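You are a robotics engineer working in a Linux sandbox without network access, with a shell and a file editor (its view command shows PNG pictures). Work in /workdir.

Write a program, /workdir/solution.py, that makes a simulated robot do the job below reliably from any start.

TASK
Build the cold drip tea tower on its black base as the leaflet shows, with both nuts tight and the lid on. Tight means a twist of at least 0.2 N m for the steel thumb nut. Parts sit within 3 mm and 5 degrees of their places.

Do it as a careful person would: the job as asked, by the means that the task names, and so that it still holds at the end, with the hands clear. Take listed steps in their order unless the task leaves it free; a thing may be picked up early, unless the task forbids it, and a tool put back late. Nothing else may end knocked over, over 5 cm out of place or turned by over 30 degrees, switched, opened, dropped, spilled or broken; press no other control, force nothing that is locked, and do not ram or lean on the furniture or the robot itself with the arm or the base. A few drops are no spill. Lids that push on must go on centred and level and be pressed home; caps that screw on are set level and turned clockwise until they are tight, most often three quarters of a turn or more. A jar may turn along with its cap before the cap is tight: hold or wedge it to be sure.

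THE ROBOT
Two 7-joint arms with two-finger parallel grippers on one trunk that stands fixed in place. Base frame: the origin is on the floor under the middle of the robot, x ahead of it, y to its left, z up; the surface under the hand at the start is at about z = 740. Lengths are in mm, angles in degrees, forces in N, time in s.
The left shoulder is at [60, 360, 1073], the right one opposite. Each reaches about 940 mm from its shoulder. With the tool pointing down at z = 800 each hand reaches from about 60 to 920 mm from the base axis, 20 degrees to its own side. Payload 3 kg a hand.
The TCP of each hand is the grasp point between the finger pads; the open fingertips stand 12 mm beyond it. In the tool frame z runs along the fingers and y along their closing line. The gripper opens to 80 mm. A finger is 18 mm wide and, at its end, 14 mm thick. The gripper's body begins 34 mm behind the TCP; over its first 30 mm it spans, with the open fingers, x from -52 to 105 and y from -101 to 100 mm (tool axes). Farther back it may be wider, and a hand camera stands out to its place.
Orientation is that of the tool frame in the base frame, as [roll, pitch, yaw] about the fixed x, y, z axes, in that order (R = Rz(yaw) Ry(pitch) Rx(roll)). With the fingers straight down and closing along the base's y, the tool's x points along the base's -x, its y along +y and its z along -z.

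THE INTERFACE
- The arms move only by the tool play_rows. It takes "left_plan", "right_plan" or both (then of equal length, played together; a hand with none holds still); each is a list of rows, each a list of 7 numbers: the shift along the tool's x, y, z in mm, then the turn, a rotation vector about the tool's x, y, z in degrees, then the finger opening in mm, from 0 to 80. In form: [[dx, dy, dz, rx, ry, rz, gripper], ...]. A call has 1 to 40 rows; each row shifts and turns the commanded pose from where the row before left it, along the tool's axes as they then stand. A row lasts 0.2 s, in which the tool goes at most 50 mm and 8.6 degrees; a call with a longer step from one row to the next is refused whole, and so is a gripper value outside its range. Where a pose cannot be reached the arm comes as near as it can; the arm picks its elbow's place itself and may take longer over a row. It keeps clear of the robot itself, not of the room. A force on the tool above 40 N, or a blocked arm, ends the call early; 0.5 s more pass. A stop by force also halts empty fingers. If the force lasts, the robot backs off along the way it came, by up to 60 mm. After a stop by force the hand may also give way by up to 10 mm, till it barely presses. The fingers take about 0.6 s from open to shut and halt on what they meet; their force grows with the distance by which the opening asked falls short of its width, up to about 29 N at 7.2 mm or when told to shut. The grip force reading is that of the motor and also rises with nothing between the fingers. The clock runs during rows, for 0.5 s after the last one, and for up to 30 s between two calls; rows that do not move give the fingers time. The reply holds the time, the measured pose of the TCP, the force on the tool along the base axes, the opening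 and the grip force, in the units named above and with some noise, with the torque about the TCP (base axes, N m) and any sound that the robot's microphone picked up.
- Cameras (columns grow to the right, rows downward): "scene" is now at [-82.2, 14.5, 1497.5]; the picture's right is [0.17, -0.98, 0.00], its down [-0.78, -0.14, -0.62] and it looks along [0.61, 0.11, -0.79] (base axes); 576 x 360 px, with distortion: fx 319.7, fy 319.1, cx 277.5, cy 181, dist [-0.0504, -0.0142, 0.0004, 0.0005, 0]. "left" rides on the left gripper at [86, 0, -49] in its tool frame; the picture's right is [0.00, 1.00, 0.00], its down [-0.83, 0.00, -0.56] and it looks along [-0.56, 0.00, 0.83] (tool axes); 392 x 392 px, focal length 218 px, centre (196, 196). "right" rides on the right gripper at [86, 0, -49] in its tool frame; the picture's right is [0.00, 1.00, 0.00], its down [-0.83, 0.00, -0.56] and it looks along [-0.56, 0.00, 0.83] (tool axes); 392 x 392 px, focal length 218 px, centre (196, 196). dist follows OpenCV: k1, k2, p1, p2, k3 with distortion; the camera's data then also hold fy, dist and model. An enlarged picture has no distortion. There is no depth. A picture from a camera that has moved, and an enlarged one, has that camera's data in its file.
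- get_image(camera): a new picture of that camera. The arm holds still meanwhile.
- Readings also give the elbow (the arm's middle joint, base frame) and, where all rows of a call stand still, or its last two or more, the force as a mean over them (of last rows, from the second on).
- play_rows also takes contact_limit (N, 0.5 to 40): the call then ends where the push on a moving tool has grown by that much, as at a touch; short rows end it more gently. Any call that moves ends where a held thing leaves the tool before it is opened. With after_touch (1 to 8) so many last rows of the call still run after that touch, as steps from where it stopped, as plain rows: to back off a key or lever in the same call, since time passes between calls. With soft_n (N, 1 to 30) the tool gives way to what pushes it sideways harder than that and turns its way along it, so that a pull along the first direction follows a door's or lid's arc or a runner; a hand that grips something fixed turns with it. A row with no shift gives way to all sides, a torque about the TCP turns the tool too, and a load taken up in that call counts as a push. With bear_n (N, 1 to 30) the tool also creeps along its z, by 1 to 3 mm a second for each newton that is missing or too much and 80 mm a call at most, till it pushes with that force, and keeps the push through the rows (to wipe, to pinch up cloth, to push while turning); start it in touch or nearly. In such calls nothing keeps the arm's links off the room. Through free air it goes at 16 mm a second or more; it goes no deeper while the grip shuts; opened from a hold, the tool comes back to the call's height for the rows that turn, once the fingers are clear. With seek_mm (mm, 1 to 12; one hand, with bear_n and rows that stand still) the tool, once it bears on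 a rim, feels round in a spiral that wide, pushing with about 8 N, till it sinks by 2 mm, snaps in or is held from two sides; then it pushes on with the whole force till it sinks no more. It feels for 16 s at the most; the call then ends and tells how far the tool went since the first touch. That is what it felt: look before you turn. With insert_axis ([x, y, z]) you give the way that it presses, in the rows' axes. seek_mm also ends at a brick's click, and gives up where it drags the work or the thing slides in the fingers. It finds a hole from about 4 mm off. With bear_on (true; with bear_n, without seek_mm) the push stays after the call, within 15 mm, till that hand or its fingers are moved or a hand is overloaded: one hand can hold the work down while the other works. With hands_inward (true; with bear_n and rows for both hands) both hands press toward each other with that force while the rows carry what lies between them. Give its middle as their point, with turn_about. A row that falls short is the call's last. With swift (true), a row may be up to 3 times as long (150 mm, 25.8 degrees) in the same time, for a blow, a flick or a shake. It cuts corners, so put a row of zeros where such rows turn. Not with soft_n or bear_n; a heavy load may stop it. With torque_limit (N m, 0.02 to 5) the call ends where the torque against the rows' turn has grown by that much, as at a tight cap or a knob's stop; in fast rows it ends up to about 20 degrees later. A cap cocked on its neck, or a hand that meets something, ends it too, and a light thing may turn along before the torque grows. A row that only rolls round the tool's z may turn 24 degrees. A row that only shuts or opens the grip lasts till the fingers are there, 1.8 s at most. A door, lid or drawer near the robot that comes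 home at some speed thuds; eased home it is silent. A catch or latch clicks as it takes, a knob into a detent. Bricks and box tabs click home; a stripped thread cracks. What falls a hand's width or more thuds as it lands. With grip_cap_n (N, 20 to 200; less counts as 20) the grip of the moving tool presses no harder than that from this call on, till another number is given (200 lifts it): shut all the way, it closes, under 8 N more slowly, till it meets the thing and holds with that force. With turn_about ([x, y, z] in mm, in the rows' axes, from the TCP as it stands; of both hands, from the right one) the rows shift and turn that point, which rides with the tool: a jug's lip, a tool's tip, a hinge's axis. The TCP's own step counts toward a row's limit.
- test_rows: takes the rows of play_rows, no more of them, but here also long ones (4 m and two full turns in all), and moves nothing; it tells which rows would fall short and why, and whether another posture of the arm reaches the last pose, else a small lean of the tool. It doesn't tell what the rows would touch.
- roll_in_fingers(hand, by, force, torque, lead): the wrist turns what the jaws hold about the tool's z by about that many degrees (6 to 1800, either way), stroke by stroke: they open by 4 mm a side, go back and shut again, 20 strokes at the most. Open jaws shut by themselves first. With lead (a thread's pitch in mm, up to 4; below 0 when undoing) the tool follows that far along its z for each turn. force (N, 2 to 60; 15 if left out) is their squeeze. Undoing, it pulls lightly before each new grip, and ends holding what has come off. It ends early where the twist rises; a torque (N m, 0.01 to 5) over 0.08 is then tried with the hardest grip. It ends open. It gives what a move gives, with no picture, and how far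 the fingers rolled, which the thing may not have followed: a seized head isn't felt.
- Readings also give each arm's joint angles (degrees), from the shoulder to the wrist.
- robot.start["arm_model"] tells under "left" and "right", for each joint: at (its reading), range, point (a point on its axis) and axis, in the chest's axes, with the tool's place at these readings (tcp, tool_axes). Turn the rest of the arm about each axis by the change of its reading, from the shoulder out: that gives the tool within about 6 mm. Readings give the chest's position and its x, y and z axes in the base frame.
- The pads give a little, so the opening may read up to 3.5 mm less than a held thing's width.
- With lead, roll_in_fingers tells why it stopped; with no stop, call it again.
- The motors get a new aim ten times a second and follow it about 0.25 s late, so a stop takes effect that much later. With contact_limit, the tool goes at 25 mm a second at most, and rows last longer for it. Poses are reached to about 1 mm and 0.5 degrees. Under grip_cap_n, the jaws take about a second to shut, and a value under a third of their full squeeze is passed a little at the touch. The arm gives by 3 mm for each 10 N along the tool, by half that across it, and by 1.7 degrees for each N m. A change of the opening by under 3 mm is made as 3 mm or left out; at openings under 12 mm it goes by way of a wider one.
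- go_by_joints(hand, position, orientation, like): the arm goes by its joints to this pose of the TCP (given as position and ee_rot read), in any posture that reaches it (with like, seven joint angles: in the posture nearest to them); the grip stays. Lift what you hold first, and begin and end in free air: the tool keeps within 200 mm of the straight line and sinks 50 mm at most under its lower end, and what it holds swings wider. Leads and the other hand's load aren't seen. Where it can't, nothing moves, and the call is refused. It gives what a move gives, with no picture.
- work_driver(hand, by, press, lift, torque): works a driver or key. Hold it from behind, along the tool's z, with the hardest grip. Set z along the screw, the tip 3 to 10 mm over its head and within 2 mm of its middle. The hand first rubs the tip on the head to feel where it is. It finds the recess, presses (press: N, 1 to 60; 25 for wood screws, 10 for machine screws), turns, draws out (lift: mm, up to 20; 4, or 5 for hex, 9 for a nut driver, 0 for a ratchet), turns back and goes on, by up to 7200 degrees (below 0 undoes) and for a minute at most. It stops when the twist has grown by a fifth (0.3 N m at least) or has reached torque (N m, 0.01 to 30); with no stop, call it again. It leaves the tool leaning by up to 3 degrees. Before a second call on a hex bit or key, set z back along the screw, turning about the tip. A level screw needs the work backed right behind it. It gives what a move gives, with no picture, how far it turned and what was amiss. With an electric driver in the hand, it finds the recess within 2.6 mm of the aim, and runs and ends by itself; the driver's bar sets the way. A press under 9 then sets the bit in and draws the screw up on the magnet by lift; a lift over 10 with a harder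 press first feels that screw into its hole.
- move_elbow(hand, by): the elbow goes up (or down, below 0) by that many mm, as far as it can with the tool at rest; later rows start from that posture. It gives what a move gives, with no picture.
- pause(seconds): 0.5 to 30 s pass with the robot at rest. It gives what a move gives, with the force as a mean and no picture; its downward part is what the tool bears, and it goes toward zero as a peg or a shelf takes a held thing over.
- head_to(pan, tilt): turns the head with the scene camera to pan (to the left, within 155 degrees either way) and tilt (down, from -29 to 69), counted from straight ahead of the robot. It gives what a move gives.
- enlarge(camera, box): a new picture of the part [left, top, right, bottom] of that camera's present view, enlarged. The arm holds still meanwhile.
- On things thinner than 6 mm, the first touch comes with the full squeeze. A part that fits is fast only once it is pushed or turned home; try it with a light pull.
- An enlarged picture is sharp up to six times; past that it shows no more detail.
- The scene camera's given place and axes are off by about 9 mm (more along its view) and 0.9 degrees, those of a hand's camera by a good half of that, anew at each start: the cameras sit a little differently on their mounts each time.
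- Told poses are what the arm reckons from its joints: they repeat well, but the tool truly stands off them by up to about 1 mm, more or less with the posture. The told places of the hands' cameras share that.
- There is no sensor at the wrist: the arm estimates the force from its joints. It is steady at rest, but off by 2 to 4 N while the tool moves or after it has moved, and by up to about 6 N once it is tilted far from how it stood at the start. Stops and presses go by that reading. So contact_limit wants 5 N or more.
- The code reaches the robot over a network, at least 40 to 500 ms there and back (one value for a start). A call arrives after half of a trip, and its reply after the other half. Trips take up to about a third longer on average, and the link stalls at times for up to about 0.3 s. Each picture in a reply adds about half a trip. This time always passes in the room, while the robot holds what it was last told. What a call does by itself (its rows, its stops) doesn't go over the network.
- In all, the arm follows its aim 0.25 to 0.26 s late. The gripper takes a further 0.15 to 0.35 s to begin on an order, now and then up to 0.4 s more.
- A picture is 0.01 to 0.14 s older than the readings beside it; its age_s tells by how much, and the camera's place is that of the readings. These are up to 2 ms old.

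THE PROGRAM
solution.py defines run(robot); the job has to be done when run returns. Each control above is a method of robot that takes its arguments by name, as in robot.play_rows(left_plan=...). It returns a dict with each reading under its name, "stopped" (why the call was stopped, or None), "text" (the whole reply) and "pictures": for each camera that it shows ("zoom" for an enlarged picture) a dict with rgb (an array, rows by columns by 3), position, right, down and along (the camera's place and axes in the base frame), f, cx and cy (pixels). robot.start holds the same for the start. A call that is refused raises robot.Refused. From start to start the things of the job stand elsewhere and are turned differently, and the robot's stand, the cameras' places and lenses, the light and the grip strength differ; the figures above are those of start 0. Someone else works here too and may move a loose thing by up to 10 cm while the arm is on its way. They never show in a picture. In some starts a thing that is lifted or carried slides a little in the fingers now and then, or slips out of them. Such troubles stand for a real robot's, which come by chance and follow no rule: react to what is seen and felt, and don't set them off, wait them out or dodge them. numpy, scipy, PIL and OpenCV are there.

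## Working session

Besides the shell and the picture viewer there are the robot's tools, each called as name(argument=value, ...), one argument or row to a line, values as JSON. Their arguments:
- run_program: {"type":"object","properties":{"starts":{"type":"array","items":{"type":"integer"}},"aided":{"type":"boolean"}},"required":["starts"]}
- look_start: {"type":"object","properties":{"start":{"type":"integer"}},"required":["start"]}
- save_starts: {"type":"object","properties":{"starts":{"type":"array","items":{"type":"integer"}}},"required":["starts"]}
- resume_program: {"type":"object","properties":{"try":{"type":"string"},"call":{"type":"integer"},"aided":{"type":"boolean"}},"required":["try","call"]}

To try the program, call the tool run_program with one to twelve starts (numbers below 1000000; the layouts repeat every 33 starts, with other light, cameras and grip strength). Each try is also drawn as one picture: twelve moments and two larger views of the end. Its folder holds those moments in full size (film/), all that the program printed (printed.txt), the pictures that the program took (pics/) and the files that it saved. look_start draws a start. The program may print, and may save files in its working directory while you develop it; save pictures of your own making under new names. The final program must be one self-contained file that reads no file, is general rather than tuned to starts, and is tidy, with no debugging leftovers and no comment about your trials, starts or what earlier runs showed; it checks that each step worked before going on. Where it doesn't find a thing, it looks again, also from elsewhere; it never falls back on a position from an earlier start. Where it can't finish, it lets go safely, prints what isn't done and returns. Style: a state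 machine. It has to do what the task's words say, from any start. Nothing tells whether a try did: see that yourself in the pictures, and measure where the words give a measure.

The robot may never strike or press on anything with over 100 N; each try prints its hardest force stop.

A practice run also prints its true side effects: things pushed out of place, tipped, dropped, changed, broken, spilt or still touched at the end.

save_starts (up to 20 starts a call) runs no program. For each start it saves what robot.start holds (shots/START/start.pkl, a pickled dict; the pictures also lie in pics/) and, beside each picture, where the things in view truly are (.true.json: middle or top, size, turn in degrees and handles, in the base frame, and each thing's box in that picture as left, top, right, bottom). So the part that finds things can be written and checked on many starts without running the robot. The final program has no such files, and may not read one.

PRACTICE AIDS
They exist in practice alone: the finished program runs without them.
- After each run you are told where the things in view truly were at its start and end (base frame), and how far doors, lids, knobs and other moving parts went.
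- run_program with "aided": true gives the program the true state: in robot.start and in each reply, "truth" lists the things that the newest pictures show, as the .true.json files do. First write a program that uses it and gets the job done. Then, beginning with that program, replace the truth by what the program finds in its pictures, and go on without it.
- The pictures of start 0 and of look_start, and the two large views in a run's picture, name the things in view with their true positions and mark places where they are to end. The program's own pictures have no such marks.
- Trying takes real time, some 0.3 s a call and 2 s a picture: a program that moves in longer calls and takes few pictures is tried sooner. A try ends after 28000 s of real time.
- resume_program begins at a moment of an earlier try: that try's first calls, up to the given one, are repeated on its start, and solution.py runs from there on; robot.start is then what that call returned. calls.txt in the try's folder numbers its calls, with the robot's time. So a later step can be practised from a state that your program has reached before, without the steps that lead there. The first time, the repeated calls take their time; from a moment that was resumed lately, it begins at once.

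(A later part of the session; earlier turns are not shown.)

```bash
cd /workdir && cat src/f_planner.py
```

```text
# ---------------------------------------------------------------------------------------------
# Grips, and the choice among them
# ---------------------------------------------------------------------------------------------

# pose is the tool's in the part's frame; seats tells whether the part can go into the tower so.
# Slanted fingers may stay short of that pose, and take a far part with their tips.
Grip = namedtuple("Grip", "pose width opening cost seats short", defaults=(False, 0.0))
# lift is the way from the pose back to where the hand is free.
Pick = namedtuple("Pick", "arm grip pose lift merit")
# tool is the tool's pose for letting go of a part, and pose the part's after that.
Rest = namedtuple("Rest", "tool pose lift useful")
# From the pose tool, a held shelf goes straight along the vector way and pushes a part with its side.
Stroke = namedtuple("Stroke", "tool way merit")

HOVER = 100.0
MOST_TILT = 51.0
TIP_GAP = 2.5               # between the fingertips and what a part rests on
NEAR = 830.0                # a part that is no farther from a shoulder gains nothing by a stroke
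RUN_UP = 7.0                # of a stroke, before it meets the part


def far_grips(pose, width, opening):
    return [Grip(pose, width, opening, 8 + short, short=short) for short in (6, 12, 17, 21)
            if short < 11 + width / 5]


def round_grips(height, slanted_height, width, opening):
    """Grips on a standing round part; slanted ones reach farther."""
    grips = [Grip(tool_pose((0, 0, height), 0), width, opening, 0, True)]
    for tilt in (-15, 15, -22, 22, -30, 30, -38, 38, -45, 45):
        grips.append(Grip(tool_pose((0, 0, slanted_height), 0, tilt), width, opening, abs(tilt) / 6))
    grips.append(Grip(tool_pose((0, 0, slanted_height), 0, -22), width, opening, 14, short=6))
    return grips + far_grips(tool_pose((0, 0, slanted_height), 0, -47), width, opening)


def shelf_grips(hole, low):
    """Grips on a shelf.  If it sits low, the hand passes the posts only with a finger in its hole."""
    inner = np.sqrt(hole ** 2 - 9 ** 2)
    grips = [Grip(tool_pose((0, side * (29 + inner) / 2, 14.5), 0), 29 - inner, 43 - inner, 20 * (not low), True)
             for side in (-1, 1)]
    for x, tilt in itertools.product((0, -30, 30, -60, 60), (0, -18, 18, -33, 33)):
        cost = abs(tilt) / 6 + abs(x) / 15
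        grips.append(Grip(tool_pose((x, 0, 15 + 2 * bool(tilt)), 0, tilt), 58, 80, cost, not (low or cost)))
    for tilt in (0, -12, 12, -22, 22):
        inner = np.sqrt(hole ** 2 - (9 + abs(tilt) / 14) ** 2)
        pose = tool_pose(((82 + inner) / 2, -tilt / 12, 16.5), 90, tilt)
        grips.append(Grip(pose, 82 - inner, 80, 8 + abs(tilt) / 3))
    return grips


STANDING_GRIPS = {
    "flask": round_grips(48, 46, 56, 76),
    "dark shelf": shelf_grips(19, low=True),
    "green glass": round_grips(64, 70, 52, 76),
    "sieve": round_grips(57, 53, 14, 40),
    "pale shelf": shelf_grips(16, low=False),
    "first nut": round_grips(16, 17, 25, 48),
    "second nut": round_grips(16, 17, 25, 48),
    "blue glass": round_grips(80, 86, 58, 80),
    "lid": round_grips(28, 29, 18, 44),
}
RAKE_GRIPS = [Grip(tool_pose((-68, 0, 17), 0, tilt), 58, 80, 0) for tilt in (25, 35, 45)]
# For fallen parts: the grip's height on the axis where the fingers lean against it by 45, 90
# and 135 degrees, the width there, and the opening.
FALLEN_GRIPS = {
    "flask": ((44, 28, 16), 56, 76),
    "green glass": ((64, 50, 28), 52, 74),
    "sieve": ((49, 49, 49), 14, 40),
    "first nut": ((15, 10, 6), 25, 48),
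    "second nut": ((15, 10, 6), 25, 48),
    "blue glass": ((82, 55, 29), 58, 80),
    "lid": ((10, 10, 8), 59, 80),
}


def grips_for(name, pose):
    if not posture(pose):
        return STANDING_GRIPS[name]
    (heights, width, opening), grips = FALLEN_GRIPS[name], []
    for slant, side in itertools.product((0, -15, 15, -30, 30, -38, 38, -45, 45, -50, 50), (-1, 1)):
        tilt = wrapped(side * (lean(pose) + slant))
        tool = tool_pose((0, 0, np.interp(abs(tilt), (45, 90, 135), heights)), 0, tilt)
        grips.append(Grip(tool, width, opening, abs(slant) / 6))
        grips += far_grips(tool, width, opening)[:3] if abs(slant) == 45 else []
    return grips


def workable(tools):
    """Which of the tool poses point down enough, with a closing line that is level enough."""
    return (tools[..., 2, 2] < -np.cos(np.radians(MOST_TILT))) & (abs(tools[..., 2, 1]) < 0.45)


def ways_to_rest(shape, grip_pose, opening):
    """For a part held so: pairs of the tool's pose at letting go and the part's, most upright first.

    They are counted from a point of the table.  The part may be let go a little tipped.
    """
    ways = []
    for rest in shape.leans:
        for share, side in itertools.product((0, 0.5, -0.5, 1, -1), (1, -1) if 0 < rest < 180 else (1,)):
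            tool = shape.resting(side * rest + share * shape.steady) @ grip_pose
            short = max(0.0, 1.5 - lowest(tool, finger_shape(round(opening)).corners))
            if workable(tool) and short < 4 and lowest(tool, PALM.corners) + short > 3.5:
                ways.append((shifted(tool, short * UP), shape.resting(side * rest)))
            if not shape.steady:
                break
    return ways


def best_pose(arm, poses, cloud, opening, lift):
    """Of some tool poses that are come at from above, the index of the roomiest, and its merit."""
    ways = np.linspace(0, lift, int(lift / 35) + 2)
    joints, ease = arm.chain.solve(backed(poses[:, None], ways).reshape(-1, 4, 4))
    joints, ease = joints.reshape(len(poses), -1, 7), ease.reshape(len(poses), -1).min(1)

    def merit_of(index, count):
        gap = arm.chain.gaps(joints[index, :count], cloud, opening).min() if ease[index] >= 0 else 0.0
        return 12 * np.log(min(gap, 40) / 3) + 6 * np.log(min(ease[index] + 1, 40)) if gap > 2.5 else -np.inf

    # The whole way down is checked only for those that are best at its end.
    merits, checked = [merit_of(index, 1) for index in range(len(poses))], set()
    while (best := int(np.argmax(merits))) not in checked:
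        merits[best] = merit_of(best, len(ways))
        checked.add(best)
    return best, merits[best]


# The wrist's twist, the hand's height, and the direction in which the camera then sees the base.
BASE_VIEWS = ((0, 1130, 0, 0), (-70, 1070, 0.5, -0.3), (-30, 1070, -0.5, -0.3), (30, 1050, 0, -0.45),
              (90, 1070, 0.5, -0.3), (125, 1070, -0.5, -0.3))


class Planner:
    """Chooses hands, grips and places."""

    def __init__(self, scene, arms):
        self.scene, self.arms = scene, arms
        self.failed = []            # the picks with which the next part could not be taken

    def cloud(self, arm, *left_out):
        """What that arm has to keep clear of while the other is stowed."""
        return np.vstack([cloud_of(self.scene.bodies(*left_out))]
                         + [other.stowed for other in self.arms if other is not arm])

    def cloud_at_seat(self, arm, step):
        return self.cloud(arm, step.part, *[step.support] * bool(step.rim))

    def lift(self, point):
        """How far the hand has to rise from a part that rests at the point till it is free."""
        return max(HOVER, (self.scene.tower_top() + 30 - point[2]) * self.scene.over_base(point, 125))

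    def views_of_base(self, arm):
        """Tool poses that show the base from several sides and distances."""
        middle, cloud, found = self.scene.places["base"][:3, 3] + 105 * UP, self.cloud(arm), []
        outwards = bearing(middle - arm.chain.shoulder)
        for twist, height, aside, down in BASE_VIEWS:
            for share, tilt in itertools.product((1.0, 0.75, 0.5), (0, 10, 20)):
                pose = tool_pose((0, 0, height), outwards + share * twist * arm.chain.sense, tilt)
                camera = pose @ CAMERA_MOUNT
                ray, way = camera[:3, :3] @ [aside * arm.chain.sense, down, 1], middle - camera[:3, 3]
                pose = shifted(pose, way - ray * way[2] / ray[2])
                joints, ease = arm.chain.solve(pose[None])
                if ease[0] > 8 and arm.chain.gaps(joints, cloud, 80)[0] > ROOM:
                    found.append(pose)
                    break
        return found

    def seating(self, arm, step, grip_pose, opening):
        """The best tool pose that seats the part held so, and its merit."""
        seat = self.scene.seat(step)
        poses = seat @ SHAPES[step.part].spins @ grip_pose
        lift = self.scene.tower_top() + 30 - seat[2, 3]
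        index, merit = best_pose(arm, poses, self.cloud_at_seat(arm, step), opening, lift)
        return poses[index], merit

    def seaters(self, step):
        """The pairs of arm and grip that can seat the part, each with its merit."""
        merits = [(arm, grip, self.seating(arm, step, grip.pose, grip.width + 6)[1])
                  for arm in self.arms for grip in STANDING_GRIPS[step.part] if grip.seats]
        return [entry for entry in merits if np.isfinite(entry[2])]

    def stroke(self, name, shelf, arm, held):
        """The stroke by which a shelf, held at that pose, brings the part nearest; or None."""
        part, strokes = self.scene.body(name), []
        middle = np.r_[apply(part.pose, part.shape.middle)[:2], TABLE + 4]
        cloud = np.vstack([self.cloud(arm, name, shelf), self.scene.clutter])

        def too_far(point):
            return max(0.0, min(length((point - each.chain.shoulder)[:2]) for each in self.arms) - NEAR)

        def room(shift):
            local = apply(inverse(shifted(part.pose, shift)), cloud[:, :3])
            return (part.shape.distance(local) - cloud[:, 3]).min()

        for heading in range(0, 360, 6):
            ahead = frame(yaw=heading)[:3, 0]
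            behind = ((middle - corners_of(part)) @ ahead).max() + 29 + RUN_UP
            for way in range(20, 150, 20):
                gain = too_far(middle) - too_far(middle + way * ahead)
                if gain < way / 6 or room(way * ahead) < min(6.0, room(0 * ahead)):
                    break
                for turn in (90, -90):
                    tool = frame(middle - behind * ahead, heading + turn) @ frame((-66, 0, 0)) @ inverse(held)
                    strokes.append(Stroke(tool, (way + RUN_UP) * ahead, gain - way / 8))
        strokes.sort(key=lambda stroke: -stroke.merit)
        for stroke in strokes:
            ends = [0 * UP, stroke.way, stroke.way / 2, HOVER * UP, stroke.way + HOVER * UP]
            if too_far(stroke.tool[:3, 3]) < 90:
                joints, ease = arm.chain.solve(shifted(stroke.tool, np.array(ends)))
                if ease.min() >= 0 and arm.chain.gaps(joints, cloud, 58, Body(SHAPES[shelf], held)).min() > 3:
                    return stroke
        return None

    def rakers(self, name, shelf):
        """The pairs of arm and grip with which the shelf can draw the part nearer, each with its merit."""
        strokes = [(arm, grip, self.stroke(name, shelf, arm, inverse(grip.pose)))
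                   for arm in self.arms for grip in RAKE_GRIPS]
        return [(arm, grip, stroke.merit) for arm, grip, stroke in strokes if stroke]

    def picks(self, step, pose, choices):
        """The ways to take the part at that pose, best first; a choice is an arm, a grip and a merit."""
        shape, found = SHAPES[step.part], []
        level = lowest(pose, shape.corners)
        lift = self.lift(np.r_[pose[:2, 3], level])
        if step.rim and self.scene.in_seat(step, pose):
            level = self.scene.seat(step, step.rim)[2, 3] - TIP_GAP / 2
            clouds = {arm: self.cloud_at_seat(arm, step) for arm in self.arms}
        else:
            clouds = {arm: self.cloud(arm, step.part) for arm in self.arms}
        for arm, grip, bonus in choices:
            tools = pose @ shape.spins @ grip.pose
            tools = shifted(tools, -grip.short * unit(tools[:, :3, 2] * [1, 1, 0]))
            deep = np.maximum(0, level + TIP_GAP - lowest(tools, finger_shape(round(grip.opening)).corners))
            tools = backed(tools, deep / way_out(tools)[:, 2].clip(0.1))[workable(tools) & (deep < 10)]
            for failed in (pick.pose for pick in self.failed if pick.arm is arm):
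                tools, bonus = tools[abs((tools - failed) * [40, 40, 40, 1]).max((1, 2)) > 15], bonus - 15
            if len(tools):
                index, merit = best_pose(arm, tools, clouds[arm], grip.opening, lift)
                merit += bonus - grip.cost - 20 * abs(tools[index, 2, 1])
                found += [Pick(arm, grip, tools[index], lift, merit)] if np.isfinite(merit) else []
        return sorted(found, key=lambda pick: -pick.merit)

    def useful_picks(self, step, pose, seaters):
        """The picks that get a standing part into the tower, or a fallen one more upright."""
        if not posture(pose):
            return self.picks(step, pose, seaters)
        choices = []
        for grip in grips_for(step.part, pose):
            ways = ways_to_rest(SHAPES[step.part], grip.pose, grip.opening)
            if ways and posture(ways[0][1]) < posture(pose):
                choices += [(arm, grip, 0.0) for arm in self.arms]
        return self.picks(step, pose, choices)

    def spots(self, name):
        """Poses on the table with room around them for the part, the best first."""
        shape, cloud = SHAPES[name], cloud_of(self.scene.bodies(name))
        level, found = np.column_stack([cloud[:, :2], np.full(len(cloud), TABLE + 5)]), []
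        yaws = np.arange(0, 180, 30) if shape.symmetry == 180 else [0]
        for x, y, yaw in grid(np.arange(280, 820, 35), np.arange(-420, 420, 35), yaws):
            pose = frame((x, y, TABLE), yaw)
            room = length(level - pose[:3, 3]).min() - shape.radius
            if shape.symmetry == 180 and -55 < room < 70:
                room = shape.distance(apply(inverse(pose), level)).min()
            if room > 22 and self.scene.on_table((x, y), 90):
                found.append((apart(pose, self.scene.places["base"])[0] / 10 - min(room, 70), pose))
        return [pose for _, pose in sorted(found, key=lambda entry: entry[0])]

    def relay(self, step, arm, load, opening, seaters):
        """Where to set a held part down, as upright as can be, so that it can go on from there."""
        cloud, spots = self.cloud(arm, step.part), self.spots(step.part)[:90]
        best, most = None, -np.inf
        for tool, resting in ways_to_rest(load.shape, inverse(load.pose), opening):
            good = tried = 0
            for spot in spots:
                placings, lift = spot @ load.shape.spins, self.lift(spot[:3, 3])
                index, merit = best_pose(arm, placings @ tool, cloud, opening, lift)
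                if np.isfinite(merit):
                    onward = self.useful_picks(step, placings[index] @ resting, seaters)
                    good, tried = good + bool(onward), tried + 1
                    merit += onward[0].merit - good if onward else -1000
                    rest = Rest(placings[index] @ tool, placings[index] @ resting, lift, bool(onward))
                    best, most = (rest, merit) if merit > most else (best, most)
                if good == 8 or tried == 24:
                    break
            if good:
                break
        return best

    def choose(self, step, seaters):
        """How to take the part, and whether that is one of the wanted grips already; or None."""
        shape, pose = self.scene.body(step.part)
        useful = self.useful_picks(step, pose, seaters)
        if useful and not posture(pose):
            return useful[0], True
        choices = itertools.product(self.arms, grips_for(step.part, pose), [0.0])
        for picks, worst in ((useful, posture(pose) - 1), (self.picks(step, pose, choices), posture(pose))):
            for pick in picks[:6]:
                load = Body(shape, inverse(pick.pose) @ shape.aligned(pose, pick.pose))
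                rest = self.relay(step, pick.arm, load, pick.grip.opening, seaters)
                if rest and rest.useful and posture(rest.pose) <= worst:
                    return pick, False
        return None
```

```bash
cd /workdir && cat src/g_task.py
```

```text
# ---------------------------------------------------------------------------------------------
# The job
# ---------------------------------------------------------------------------------------------

class State(enum.Enum):
    """Each value is the name of the Builder's method for that state."""
    PARK = "park"
    FIND_BASE = "find_base"
    CALIBRATE = "calibrate"
    SURVEY = "survey"
    CHOOSE = "choose"
    APPROACH = "approach"
    GRASP = "grasp"
    LOOK_AROUND = "look_around"
    LIFT = "lift"
    SET_DOWN = "set_down"
    CARRY = "carry"
    ALIGN = "align"
    INSERT = "insert"
    TIGHTEN = "tighten"
    SETTLE = "settle"
    RELEASE = "release"
    CHECK = "check"
    RECOVER = "recover"
    ABANDON = "abandon"
    FINISH = "finish"
    DONE = "done"


OVER_PARTS, OVER_ALL = TABLE + 100, TABLE + 285
GAP = 7.0                   # between a part and its support, for the last look
SLIDE = 4.0                 # how far the part may slide in the fingers after that look
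NUT_TORQUE, NUT_PITCH = 0.35, 1.25
WELL_PLACED, PLACED = 1.8, 3.0
MOST_TROUBLES, MOST_PICKS, MOST_REGRIPS = 9, 24, 2      # for each part
MOST_ENDINGS = 4
# Where a part is aimed, try after try, beside the measured middle of its seat.
NUDGES = ((0, 0), (0, 0), (0.9, 0), (-0.5, 0.8), (-0.5, -0.8), (-1.7, 0), (0.9, 1.5), (0.9, -1.5))
QUARTERS = [(x, y, x + 200, y + 200) for x in (0, 192) for y in (0, 192)]
# Where a hand looks at the table from: x, y outwards on its own side, z, yaw inwards, tilt.
VIEWPOINTS = ((470, 220, 1230, 0, -15), (680, 150, 1120, 0, -15), (380, 330, 1120, 60, -5),
              (640, 300, 1120, 110, -5), (420, 60, 1130, -50, -10))


class Builder:
    """The state machine: each state is a method that returns the next state."""

    def __init__(self, robot):
        self.robot, self.scene = robot, Scene()
        self.arms = [Arm(robot, "left"), Arm(robot, "right")]
        self.planner = Planner(self.scene, self.arms)
        self.steps = list(STEPS)    # those still to do
        self.count = Counter()      # of the troubles and tries with the present part
        self.arm = self.pick = None
        self.direct = False         # whether the pick takes the part straight into the tower
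        self.tight = False          # whether the present part, if a nut, has reached its torque

    def run(self):
        state = State.PARK
        while state is not State.DONE:
            try:
                state = getattr(self, state.value)()
            except (Trouble, self.robot.Refused) as trouble:
                print(f"{state.value}, {self.step.part if self.steps else 'at the end'}: {trouble}")
                state = self.after_trouble(state)
        left = ", ".join(step.part for step in self.steps)
        print(f"Not done; these are not in the tower: {left}." if left else "The tower is built.")

    def after_trouble(self, state):
        if state in (State.ABANDON, State.FINISH):
            self.count["endings"] += 1
            return State.FINISH if self.count["endings"] < MOST_ENDINGS else State.DONE
        self.count["troubles"] += 1
        if self.count["troubles"] > MOST_TROUBLES:
            return State.ABANDON
        if state in (State.APPROACH, State.GRASP, State.LOOK_AROUND):
            self.planner.failed.append(self.pick)
        return state if state in (State.PARK, State.FIND_BASE, State.CALIBRATE) else State.RECOVER

    @property
    def step(self):
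        return self.steps[0]

    @property
    def is_nut(self):
        return self.step.part.endswith("nut")

    @property
    def is_shelf(self):
        return self.step.part.endswith("shelf")

    # ----- moving and looking

    def other(self, arm):
        return self.arms[arm is self.arms[0]]

    def floor(self):
        return OVER_PARTS if "leaflet" in self.scene.places else OVER_ALL

    def stow(self, arm):
        if apart(arm.pose, arm.home)[0] > 10:
            other = self.other(arm)
            cloud = np.vstack([cloud_of(self.scene.bodies()), other.chain.cloud(other.joints)])
            arm.travel(arm.home, cloud, self.floor())

    def travel(self, arm, goal):
        self.stow(self.other(arm))
        arm.travel(goal, self.planner.cloud(arm), self.floor())

    def back_off(self, arm):
        """Takes the hand and its load up, as far as the arm can, till they are clear of what is near."""
        near = "base" in self.scene.places and self.scene.over_base(arm.pose[:3, 3], 20)
        way = (self.scene.tower_top() + 23 if near else OVER_PARTS) - lowest(arm.pose, arm.corners())
        if arm.pose[2, 3] < OVER_ALL + 60:
            arm.glide(backed(arm.aim, max(way, 25.0)), 15.0)

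    def measure_load(self, view):
        """Finds out how the part sits in the fingers, and tells whether it is seen there."""
        fit = measure_held(view, self.arm.load)
        if fit.quality < 0.6:
            self.arm.refresh()
        if fit.quality > 0.4:
            self.arm.load = Body(self.arm.load.shape, fit.pose)
        return fit.quality > 0.4

    def load_in(self, view):
        """Measures the held part, and returns it where the picture shows it."""
        if not self.measure_load(view):
            raise Trouble("the part is not seen in the fingers")
        return Body(self.arm.load.shape, view.tool @ self.arm.load.pose)

    def locate_base(self, view, held=()):
        if not self.scene.locate("base", [view], held):
            raise Trouble("the base is not where it was")

    def over_seat(self, height):
        """The tool pose that holds the part's foot at this height over its support's."""
        shape, pose = self.arm.held
        return shape.aligned(self.scene.seat(self.step, height), pose) @ inverse(self.arm.load.pose)

    def height_of(self, z):
        return z - self.scene.places[self.step.support][2, 3]

    def foot_height(self):
        return self.height_of(self.arm.held.pose[2, 3])

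    def rest_height(self):
        """The lowest height to which the fingers can take the part's foot."""
        fingertips = self.height_of(lowest(self.arm.pose, finger_shape(0).corners))
        return max(self.step.seat, self.foot_height() - fingertips + self.step.rim + 1.2)

    # ----- getting ready

    def park(self):
        for arm in self.arms:
            arm.rise(max(0.0, OVER_ALL + 40 - arm.pose[2, 3]))
        for arm in self.arms:
            self.stow(arm)
        return State.FIND_BASE

    def find_base(self):
        camera = Camera()
        for pan, tilt in ((0, 50), (20, 45), (-20, 55)):
            self.robot.head_to(pan=pan, tilt=tilt)
            view = View(self.robot.get_image(camera="scene")["pictures"]["scene"], camera)
            for fit in Chart([view], [], cell=4.0).candidates(SHAPES["base"], 1):
                if fit.quality > 0.5:
                    self.scene.places["base"] = fit.pose
                    return State.CALIBRATE
        raise Trouble("the base is not seen")

    def calibrate(self):
        """Each hand's camera finds its own mount from pictures of the base."""
        for arm in self.arms:
            sightings, base, arm.camera.mount = [], self.scene.places["base"], np.eye(4)
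            for pose in self.planner.views_of_base(arm):
                self.travel(arm, pose)
                if not sightings:
                    chart = Chart([arm.look()], [], base[:2, 3] - 280, base[:2, 3] + 280)
                    base = next((fit.pose for fit in chart.candidates(SHAPES["base"], 1)), base)
                view = arm.look(arm.frame_around(apply(base, ROUGH_BASE.corners * 1.15)))
                fit, sighting = sight_base(view, base, 25.0)
                if fit.quality > 0.6:
                    sightings.append(sighting)
                    base, miss = calibrate(arm.camera, sightings, base)
                    self.scene.places["base"] = base
            if len(sightings) < 4 or miss > 1.0:
                raise Trouble(f"the {arm.side} camera's pictures of the base do not agree")
        return State.SURVEY

    def survey(self):
        """Looks over the table, from one place after another, till every thing is found."""
        scene, part, views = self.scene, self.step.part, []
        for index, (x, y, z, yaw, tilt) in enumerate(VIEWPOINTS):
            for arm in self.arms[::-1]:
                self.travel(arm, tool_pose((x, y * arm.outwards, z), -yaw * arm.outwards, tilt))
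                views += [arm.look(box) for box in QUARTERS]
            # Fallen parts are harder to make out, so they are judged from more sides.
            if index >= scene.disturbed and scene.find_all(self.step, views):
                break
        for name in ("leaflet", part):
            if name not in scene.places:
                scene.mistakes.clear()
                raise Trouble(f"the {name} is not seen")
        return State.CHOOSE

    # ----- taking a part

    def choose(self):
        if self.step.part not in self.scene.places:
            return State.SURVEY
        self.count["picks"] += 1
        if self.count["picks"] > MOST_PICKS:
            return State.ABANDON
        self.pick, self.direct = self.planner.choose(self.step)
        self.arm = self.pick.arm
        return State.APPROACH

    def approach(self):
        """Comes over the part and looks whether it and its neighbours are as they were."""
        arm, scene = self.arm, self.scene
        planned = dict(scene.places)
        arm.set_fingers(self.pick.grip.opening)
        self.travel(arm, backed(self.pick.pose, self.pick.lift))
        if not self.sight_part(scene.disturbed):
            return State.LOOK_AROUND
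        scene.review([arm.look()])
        return State.GRASP if self.follow_part(planned) else State.CHOOSE

    def sight_part(self, may_have_fallen):
        """Measures the part from close by, and tells whether it is there."""
        name, scene = self.step.part, self.scene
        views = [self.arm.look_at(scene.body(name))]
        if not shown(views, scene.body(name), scene.bodies(name), 0.25):
            return True
        if may_have_fallen and not scene.in_seat(self.step, scene.places[name]):
            return scene.inspect(name, views)
        return scene.confirm(name, views)

    def follow_part(self, planned):
        """Moves the pick along with the part, and tells whether things are still much as planned."""
        before, now = planned[self.step.part], self.scene.places[self.step.part]
        turns = self.is_shelf or posture(now) == 1 or posture(now) != posture(before)
        change = now @ inverse(before) if turns else frame((now - before)[:3, 3])
        self.pick = self.pick._replace(pose=change @ self.pick.pose)
        moved = max(apart(pose, self.scene.places[name])[0] for name, pose in planned.items())
        return max(moved, apart(change, np.eye(4))[1]) < 8

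    def grasp(self):
        """Goes down to the part, with a look at it half way and one at the end, and shuts the fingers."""
        name, arm, scene = self.step.part, self.arm, self.scene
        arm.go(backed(self.pick.pose, self.pick.lift))
        up = way_out(self.pick.pose)
        for way, pace in ((35.0, 5.0), (0.0, 2.5)):
            if arm.lower([((arm.pose - self.pick.pose)[:3, 3] @ up - way, pace)], up=up):
                raise Trouble("the hand met something on its way to the part")
            planned = dict(scene.places)
            there = self.sight_part(scene.disturbed and way > 0)
            if not (there and self.follow_part(planned)):
                arm.go(backed(arm.aim, self.pick.lift - way), 25.0)
                return State.CHOOSE if there else State.LOOK_AROUND
            arm.steer(backed(self.pick.pose, way), tolerance=0.7, tries=2)
        # The fingers will centre the part between them, and leave it as it is in the other two ways.
        pose = SHAPES[name].aligned(scene.places[name], self.pick.pose)
        planned, found = inverse(self.pick.pose) @ pose, inverse(arm.pose) @ pose
        load = Body(SHAPES[name], shifted(planned, (found - planned)[:3, 3] * [1, 0, 1]))
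        if not arm.take(load, self.pick.grip.width):
            raise Trouble("the fingers did not shut on the part")
        del scene.places[name]
        scene.mistakes.clear()
        self.count["nudges"] = self.count["setbacks"] = 0
        return State.LIFT

    def look_around(self):
        """The part is not under the hand; it may have been moved."""
        name, scene = self.step.part, self.scene
        middle = apply(scene.places.pop(name), SHAPES[name].middle)
        scene.mistakes.append(middle)
        if not scene.find(name, [self.arm.look()], middle, scene.disturbed):
            raise Trouble("the part is not where it was")
        return State.CHOOSE

    def lift(self):
        """Lifts the part; one that has been taken again in its seat stays in there."""
        step, arm = self.step, self.arm
        if self.direct and self.scene.in_seat(step, arm.held.pose):
            if self.is_nut:
                return State.TIGHTEN
            arm.rise(2.0)
            self.load_in(arm.look_at(arm.held))
            return State.INSERT
        arm.go(backed(arm.aim, self.pick.lift), 25.0)
        return State.CARRY if self.direct else State.SET_DOWN

    def set_down(self):
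        """Puts the part on a free spot from which it can be taken anew."""
        step, arm, opening = self.step, self.arm, self.pick.grip.opening
        self.measure_load(arm.look_at(arm.held))
        rest = self.planner.relay(step, arm, arm.load, opening, self.planner.seaters(step))
        if rest is None:
            raise Trouble("there is no free spot for the part")
        letting_go = rest.tool @ arm.load.pose
        self.travel(arm, backed(rest.tool, rest.lift))
        view = arm.look()
        doubt = 5 if self.measure_load(view) else 25
        self.scene.review([view], [arm.held])
        if overlap(Body(arm.load.shape, rest.pose), self.scene.bodies()) > -12:
            raise Trouble("the spot for the part is no longer free")
        goal, fingers = letting_go @ inverse(arm.load.pose), finger_shape(round(opening)).corners
        goal = shifted(goal, max(0.0, TABLE + 1.5 - lowest(goal, fingers)) * UP)
        arm.go(backed(goal, rest.lift))
        spare = min(4.0, lowest(goal, fingers) - TABLE - 1.5)
        arm.lower([(rest.lift - 1 - doubt, 5.0), (1 + doubt + spare, 0.8)], up=way_out(goal))
        if arm.pose[2, 3] > goal[2, 3] + doubt:
            raise Trouble("the part met something over the table")
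        self.scene.places[step.part] = rest.pose
        arm.let_go(opening)
        arm.go(backed(arm.aim, rest.lift), 25.0)
        return State.CHOOSE

    # ----- putting it into the tower

    def carry(self):
        """Brings the part over the tower and measures both."""
        step, arm, seat = self.step, self.arm, self.scene.seat(self.step)
        seated, merit = self.planner.seating(arm, step, inverse(arm.load.pose), self.pick.grip.width + 6)
        if not np.isfinite(merit) or not workable(seated):
            return State.SET_DOWN
        over = shifted(seated, (self.scene.tower_top() + 25 - seat[2, 3]) * UP)
        if self.is_shelf:
            # It would hide the posts, so it is held aside: away from the hand, or towards the arm.
            side = (seat - seated)[:3, 3] + (arm.chain.shoulder - seat[:3, 3]) / 100
            over = shifted(over, 77 * np.sign(side @ seat[:3, 1]) * seat[:3, 1])
        self.travel(arm, over)
        view = arm.look()
        self.locate_base(view, [self.load_in(view)])
        return State.ALIGN

    def align(self):
        """Holds the part just over its seat, looks at both, and steers the one over the other."""
        step, arm, scene = self.step, self.arm, self.scene
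        if self.foot_height() > step.entry + GAP + 3:
            arm.go(self.over_seat(max(step.entry + GAP, self.height_of(scene.tower_top() + 12))), 15.0)
            if arm.lower([(self.foot_height() - step.entry - GAP, 4.0)]):
                raise Trouble("the part met something over its place")
        corners = arm.load.shape.corners
        around = [apply(arm.held.pose, corners * [1.3, 1.3, 0.8]),
                  apply(scene.seat(step, step.entry - 8), corners * [1.3, 1.3, 0])]
        view = arm.look(arm.frame_around(np.vstack(around)))
        held = [self.load_in(view)]
        if not self.is_shelf and not scene.adjust(step.support, [view], held):
            self.locate_base(arm.look(), held)
        goal = shifted(self.over_seat(step.entry + GAP - 3), (*NUDGES[self.count["nudges"]], 0))
        if apart(arm.pose, goal)[0] > 12:
            raise Trouble("the part and its seat are far apart")
        arm.steer(goal, arm.load.pose[:3, 3])
        return State.INSERT

    def insert(self):
        """Lowers the part into its seat; if it catches, lifts it for another try."""
        step, arm, height = self.step, self.arm, self.foot_height()
        if self.is_nut:
            arm.lower([(height - step.seat, 0.7)])
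            if self.foot_height() < step.entry - 1.2:
                return State.TIGHTEN
        else:
            inside, nearly = min(height, step.entry - 3), self.rest_height() + 2
            caught = arm.lower([(height - inside, 0.8), (inside - nearly, max(1.0, (inside - nearly) / 30))])
            home = self.rest_height() + SLIDE
            if caught and self.is_shelf and home < self.foot_height() < step.entry - 2:
                arm.feel_in()
            if self.foot_height() < home:
                return State.SETTLE
        self.count["nudges"] += 1
        if self.count["nudges"] >= len(NUDGES):
            self.count["nudges"] = 0
            raise Trouble("the part does not go in")
        arm.rise(step.entry + GAP - self.foot_height(), 6.0)
        return State.ALIGN

    def tighten(self):
        step, arm = self.step, self.arm
        self.scene.places[step.part] = self.scene.seat(step)
        deepest = arm.pose[2, 3] - (self.foot_height() - step.seat) - 2.5
        for _ in range(5):
            self.tight = arm.screw(NUT_TORQUE, NUT_PITCH)
            if arm.stopped or arm.pose[2, 3] < deepest:
                break
        return State.RELEASE

    def settle(self):
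        """Uses the seat's play to bring the part nearer to the tower's middle, and presses it home."""
        step, arm, rest = self.step, self.arm, self.rest_height()
        inwards = self.scene.place(step) - self.scene.seat(step)[:3, 3]
        arm.steer(shifted(self.over_seat(rest + 2), inwards / 2), arm.load.pose[:3, 3], tries=3)
        arm.lower([(self.foot_height() - rest + step.press / 2 * (rest <= step.seat), 0.6)], step.press)
        if self.foot_height() > rest + SLIDE:
            raise Trouble("the part does not go home")
        return State.RELEASE

    def release(self):
        step, arm = self.step, self.arm
        self.scene.places[step.part] = self.scene.seat(step)
        arm.let_go(self.pick.grip.width + (16 if step.rim else 6))
        arm.rise(max(45.0, self.scene.tower_top() + 35 - arm.pose[2, 3]), 15.0)
        if self.is_nut:
            arm.unwind()
        return State.CHECK

    def check(self):
        """Measures the part against the tower; one that sits badly or is not tight is taken again."""
        step, arm, scene = self.step, self.arm, self.scene
        self.locate_base(arm.look_at(*scene.tower()))
        if not scene.find_in_tower(step, [arm.look_at(scene.body(step.part))]):
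            raise Trouble("the part is not seen in its place")
        pose = scene.places[step.part]
        allowed = WELL_PLACED if self.count["regrips"] < MOST_REGRIPS else PLACED
        off = (pose[:3, 3] - scene.place(step)) * (UP if self.is_nut else 1)    # a thread centres its nut
        if length(off) > allowed or lean(pose) > 3 or self.is_nut and not self.tight:
            self.count["regrips"] += 1
            return State.CHOOSE
        scene.built.append(step.part)
        del self.steps[0]
        self.count, self.tight, self.planner.failed = Counter(), False, []
        return State.CHOOSE if self.steps else State.FINISH

    # ----- after a trouble, and at the end

    def recover(self):
        """Backs off; a part that is still held is tried again, any other is looked for anew."""
        step, arm, scene = self.step, self.arm, self.scene
        if arm is None:
            return State.SURVEY
        arm.refresh()
        if not arm.load:
            arm.set_fingers(max(arm.opening, self.pick.grip.width + 6))
        self.back_off(arm)
        if arm.load:
            self.count["setbacks"] += 1
            return State.CARRY if self.direct and self.count["setbacks"] == 1 else State.SET_DOWN
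        scene.disturbed = True
        scene.places.pop(step.part, None)
        if scene.over_base(arm.pose[:3, 3]):
            if scene.find_in_tower(step, [arm.look_at(Body(SHAPES[step.part], scene.seat(step)))]):
                return State.CHECK
        return State.SURVEY

    def abandon(self):
        """Gives the job up; a part that is still held is put on the table."""
        if self.arm and self.arm.load:
            self.back_off(self.arm)
            self.set_down()
        return State.FINISH

    def finish(self):
        for arm in self.arms:
            if arm.load:
                arm.lower([(lowest(arm.pose, arm.corners()) - TABLE + 3, 3.0)])
                arm.let_go(arm.width + 10)
            self.back_off(arm)
        for arm in self.arms:
            self.stow(arm)
        return State.DONE


def run(robot):
    Builder(robot).run()
```

```bash
cd /workdir && mkdir -p /workdir/dev/attic && cp -r src /workdir/dev/attic/src_with_rake && cp /tmp/src_before_rake/*.py src/ && grep -n "clutter\|not table" src/*.py dev/*.py | head -30; cat src/e_scene.py
```

```text
src/c_vision.py:113:            elif name == "not table":
src/e_scene.py:35:        self.clutter = None         # points where there is no bare table, nor a thing of the job
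src/e_scene.py:103:        taken = cv2.morphologyEx(np.uint8(chart.layer("not table", 0) > 0.85), cv2.MORPH_OPEN, np.ones((3, 3)))
src/e_scene.py:104:        self.clutter = np.column_stack([chart.cells[taken > 0], np.full(taken.sum(), TABLE + 10)])
dev/mc2.py:10:        pickle.dump((sc.places,sc.table,sc.clutter),open(f,'wb'))
dev/mc2.py:14:    arms=[Arm(r,'left'),Arm(r,'right')]; sc=Scene(); P,sc.table,sc.clutter=layout(seed%33); sc.places=dict(T); pl=Planner(sc,arms)
dev/mc2.py:19:        cl=np.vstack([cloud_of(sc.bodies(part)),sc.clutter])
dev/mc2.py:41:        for x,y,*_ in sc.clutter: cv2.circle(im,(int(350-(y-50)*.7),int(700-(x-100)*.7)),2,(255,0,255),-1)
dev/t28.py:11:    for x,y,_ in sc.clutter: cv2.circle(im,px(x,y),1,(255,0,255),-1)
# ---------------------------------------------------------------------------------------------
# The things on the table
# ---------------------------------------------------------------------------------------------

# A part goes into its support at x along it.  Its foot meets the support at the height "entry"
# and comes to rest at the height "seat", where it is pressed with "press" N.  The fingertips
# have to stay over the height "rim".  Heights are counted from the support's foot.
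Step = namedtuple("Step", "part support x entry seat press rim", defaults=(TOUCH, 0.0))
NUT_SEAT = UPPER_SHOULDER + SHELF_THICKNESS
STEPS = (
    Step("flask", "base", 0.0, RING_TOP, PLATE_TOP),
    Step("dark shelf", "base", 0.0, UPPER_SHOULDER, LOWER_SHOULDER),
    Step("green glass", "dark shelf", 0.0, SHELF_THICKNESS, SHELF_THICKNESS - SPIGOT),
    Step("sieve", "green glass", 0.0, GREEN_HEIGHT, GREEN_FLOOR, rim=GREEN_HEIGHT),
    Step("pale shelf", "base", 0.0, POST_TOP, UPPER_SHOULDER),
    Step("first nut", "base", -POST_X, POST_TOP, NUT_SEAT),
    Step("second nut", "base", POST_X, POST_TOP, NUT_SEAT),
    Step("blue glass", "pale shelf", 0.0, SHELF_THICKNESS, SHELF_THICKNESS - SPIGOT),
    Step("lid", "blue glass", 0.0, BLUE_HEIGHT, BLUE_HEIGHT - LID_PLUG, press=12.0),
)
# The plainest parts are looked for first, so that the others cannot be mistaken for them.
SEARCH_ORDER = ("blue glass", "green glass", "flask", "pale shelf", "dark shelf", "lid", "sieve",
                "first nut", "second nut")
WORK_AREA = ((170, -520), (1040, 560))
SEEN = 0.5                  # the least match of a thing that counts as seen


class Scene:
    """Where the things are thought to be."""

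    def __init__(self):
        self.places = {}            # the pose of each thing that has been found and is not held
        self.built = []             # the parts that are in the tower and have been checked
        self.table = None           # the outline of the table top
        self.clutter = None         # points where there is no bare table, nor a thing of the job
        self.disturbed = False      # whether parts may have fallen over
        self.mistakes = []          # points where the next part was not, though it had seemed so

    def body(self, name):
        return Body(SHAPES[name], self.places[name])

    def bodies(self, *left_out):
        return [self.body(name) for name in self.places if name not in left_out]

    def tower(self):
        return [self.body(name) for name in ["base", *self.built]]

    def over_base(self, point, margin=0.0):
        return (abs(apply(inverse(self.places["base"]), point)[:2]) < np.add((90, 60), margin)).all()

    def tower_top(self):
        return corners_of(*(body for body in self.bodies() if self.over_base(body.pose[:3, 3])))[:, 2].max()

    def seat(self, step, height=None):
        """A part's pose in the middle of its support, or at a height over it."""
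        return self.places[step.support] @ frame((step.x, 0, step.seat if height is None else height))

    def place(self, step):
        """The point where a part's foot belongs, however its support sits in the tower."""
        return np.r_[apply(self.places["base"], (step.x, 0, 0))[:2], self.seat(step)[2, 3]]

    def in_seat(self, step, pose):
        """Whether a part at that pose has entered its seat."""
        foot = inverse(self.seat(step, step.entry)) @ pose
        return length(foot[:2, 3]) < 4 and step.seat - step.entry - 4 < foot[2, 3] < -2 and lean(foot) < 10

    def put(self, name, pose):
        """Notes a thing's pose; the whole tower goes along with any of its parts."""
        old = self.places.get(name, pose)
        pose = SHAPES[name].aligned(pose, old)
        if name == "base" or name in self.built:
            turn = bearing(pose[:3, 0]) - bearing(old[:3, 0]) if SHAPES[name].symmetry == 180 else 0.0
            change = frame((*pose[:2, 3], 0), turn) @ frame((*-old[:2, 3], 0))
            for member in {"base", *self.built} & set(self.places):
                self.places[member] = change @ self.places[member]
        if name not in self.places or name not in ("base", *self.built):
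            self.places[name] = pose

    def target(self, name):
        """The shape by which a thing is measured, and the bodies that may hide it."""
        if name == "base":
            return Tower(self.tower()), self.bodies("base", *self.built)
        return SHAPES[name], self.bodies(name)

    def accept(self, name, views, fits, held=()):
        """Notes the fit that matches best, if it matches well enough, and tells whether it does."""
        shape, others = self.target(name)
        bodies = [Body(shape, fit.pose) for fit in fits]
        matches = [fit.quality + 0.2 * colour_match(views, body, [*others, *held])
                   if fit.quality > SEEN - 0.2 else 0.0 for fit, body in zip(fits, bodies)]
        if max(matches, default=0) < SEEN:
            return False
        # Of two outlines that both match, the longer one explains more of the picture.
        sizes = [np.mean([len(outline_of(body, view.eye, [])[0]) for view in views]) for body in bodies]
        self.put(name, fits[np.argmax((np.array(matches) - SEEN) * sizes)].pose)
        return True

    def find_table(self, views):
        chart = Chart(views, self.bodies(), cell=8.0)
        seen = cv2.morphologyEx(np.uint8(chart.layer("table", 0) > 0.5), cv2.MORPH_OPEN, np.ones((5, 5)))
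        things = [body.pose[:2, 3] for body in self.bodies()]
        self.table = cv2.convexHull(np.float32([*chart.cells[seen > 0], *things]))
        taken = cv2.morphologyEx(np.uint8(chart.layer("not table", 0) > 0.85), cv2.MORPH_OPEN, np.ones((3, 3)))
        self.clutter = np.column_stack([chart.cells[taken > 0], np.full(taken.sum(), TABLE + 10)])

    def on_table(self, point, margin):
        return cv2.pointPolygonTest(self.table, (float(point[0]), float(point[1])), True) > margin

    def find_leaflet(self, views):
        others = self.bodies("leaflet")
        for rough in Chart(views, others, cell=4.0).candidates(SHAPES["leaflet"], 1):
            if rough.quality > 0.4:
                leaflet = Body(SHAPES["leaflet"], rough.pose)
                self.places["leaflet"] = measure(views, leaflet, others, reach=45.0, turn=7.0).pose

    def find(self, name, views, around=None, fallen=False, reach=150.0):
        """Looks for a thing on the table, everywhere or around a point, standing or also fallen."""
        shape, others = self.target(name)
        low, high = WORK_AREA if around is None else (around[:2] - reach - 120, around[:2] + reach + 120)
        allowed = None if around is None else lambda cells: length(cells - around[:2]) < reach
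        chart = Chart(views, others, low, high)
        standing = [(measure(views, Body(shape, rough.pose), others, reach=9.0), rough.quality)
                    for rough in chart.candidates(shape, 5, allowed)]
        standing = [(fit.quality + colours, fit) for fit, colours in standing if fit.quality > SEEN - 0.15]
        fits = [max(standing, key=lambda entry: entry[0])[1]] if standing else []
        for point in chart.blobs(shape, 10 if shape.colour == "edge" else 3, allowed) if fallen else ():
            fits += measure_fallen(views, shape, point, others) if self.on_table(point, -10) else []
        return self.accept(name, views, [fit for fit in fits if all(
            length(apply(fit.pose, shape.middle) - mistake) > 12 for mistake in self.mistakes)])

    def find_all(self, step, views):
        """Looks for every thing whose place is not known, and tells whether all of them are known now."""
        if self.disturbed:
            self.locate("base", views)
            for name in self.review(views):
                del self.places[name]
        if "leaflet" not in self.places:
            self.find_leaflet(views)
        for name in SEARCH_ORDER:
            if name not in self.places:
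                self.find(name, views, fallen=self.disturbed)
        if self.disturbed and step.part not in self.places and not self.find_in_tower(step, views):
            self.find_on_top(step.part, views)
        self.find_table(views)
        return len(self.places) == len(SHAPES)

    def find_on_top(self, name, views):
        """Looks for a part on the base plate and on the shelves."""
        shape, others = self.target(name)
        tops = [apply(body.pose, body.shape.boxes[0][1] * UP) for body in others if body.shape.symmetry == 180]
        return any(self.accept(name, views, measure_fallen(views, shape, top, others, 84.0)) for top in tops)

    def find_in_tower(self, step, views):
        """Looks for a part in its seat, or caught on the way into it."""
        shape, others = self.target(step.part)
        seated = measure(views, Body(shape, self.seat(step)), others, 3.0, 2.0)
        offsets = grid(span(3, 1.5), span(3, 1.5), np.arange(0, step.entry - step.seat + 4, 1.5))
        rough = search(views, shape, [seated.pose], offsets, others, 1.5).pose
        slack = resting_slack(shape, rough, side=1.0, height=3.0, tilt=3.0)
        caught = refine(views, Body(shape, rough), others, slack)
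        return self.accept(step.part, views, [caught if caught.quality > seated.quality + 0.1 else seated])

    def confirm(self, name, views, held=()):
        """Measures a thing where it is thought to be, and tells whether it is there."""
        shape, others = self.target(name)
        fit = measure(views, Body(shape, self.places[name]), [*others, *held], 12.0)
        return self.accept(name, views, [fit], held)

    def inspect(self, name, views):
        """Decides anew in which way a part rests where it is."""
        (shape, others), pose = self.target(name), self.places[name]
        point = np.r_[apply(pose, shape.middle)[:2], lowest(pose, shape.corners)]
        fits = [measure(views, self.body(name), others), *measure_fallen(views, shape, point, others, 12.0)]
        return self.accept(name, views, fits)

    def locate(self, name, views, held=()):
        """Measures a thing; if it has been moved, looks around for it."""
        return self.confirm(name, views, held) or self.find(name, views, self.places[name][:3, 3])

    def review(self, views, held=()):
        """Locates the parts for later steps that the pictures show well, and names those that are gone."""
        gone = []
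        for name in (step.part for step in STEPS[len(self.built) + 1:] if step.part in self.places):
            known = self.body(name)
            if shown(views, known, [*self.bodies(name), *held]):
                doubt = min(length(view.eye - known.pose[:3, 3]) for view in views) / 30
                if not self.locate(name, views, held):
                    gone.append(name)
                elif length(corners_of(self.body(name)) - corners_of(known)).max() < doubt:
                    self.places[name] = known.pose
        return gone

    def adjust(self, name, views, held):
        """Corrects a thing's pose by what little of it the pictures show; tells whether it is there."""
        body = self.body(name)
        slack = resting_slack(*body, side=0.8, height=0.2, turn=0.15)
        fit = refine(views, body, [*self.bodies(name), *held], slack, (1.6, 1.1, 0.7))
        if fit.quality > 0.4:
            self.put(name, fit.pose)
        return fit.quality > 0.4
```

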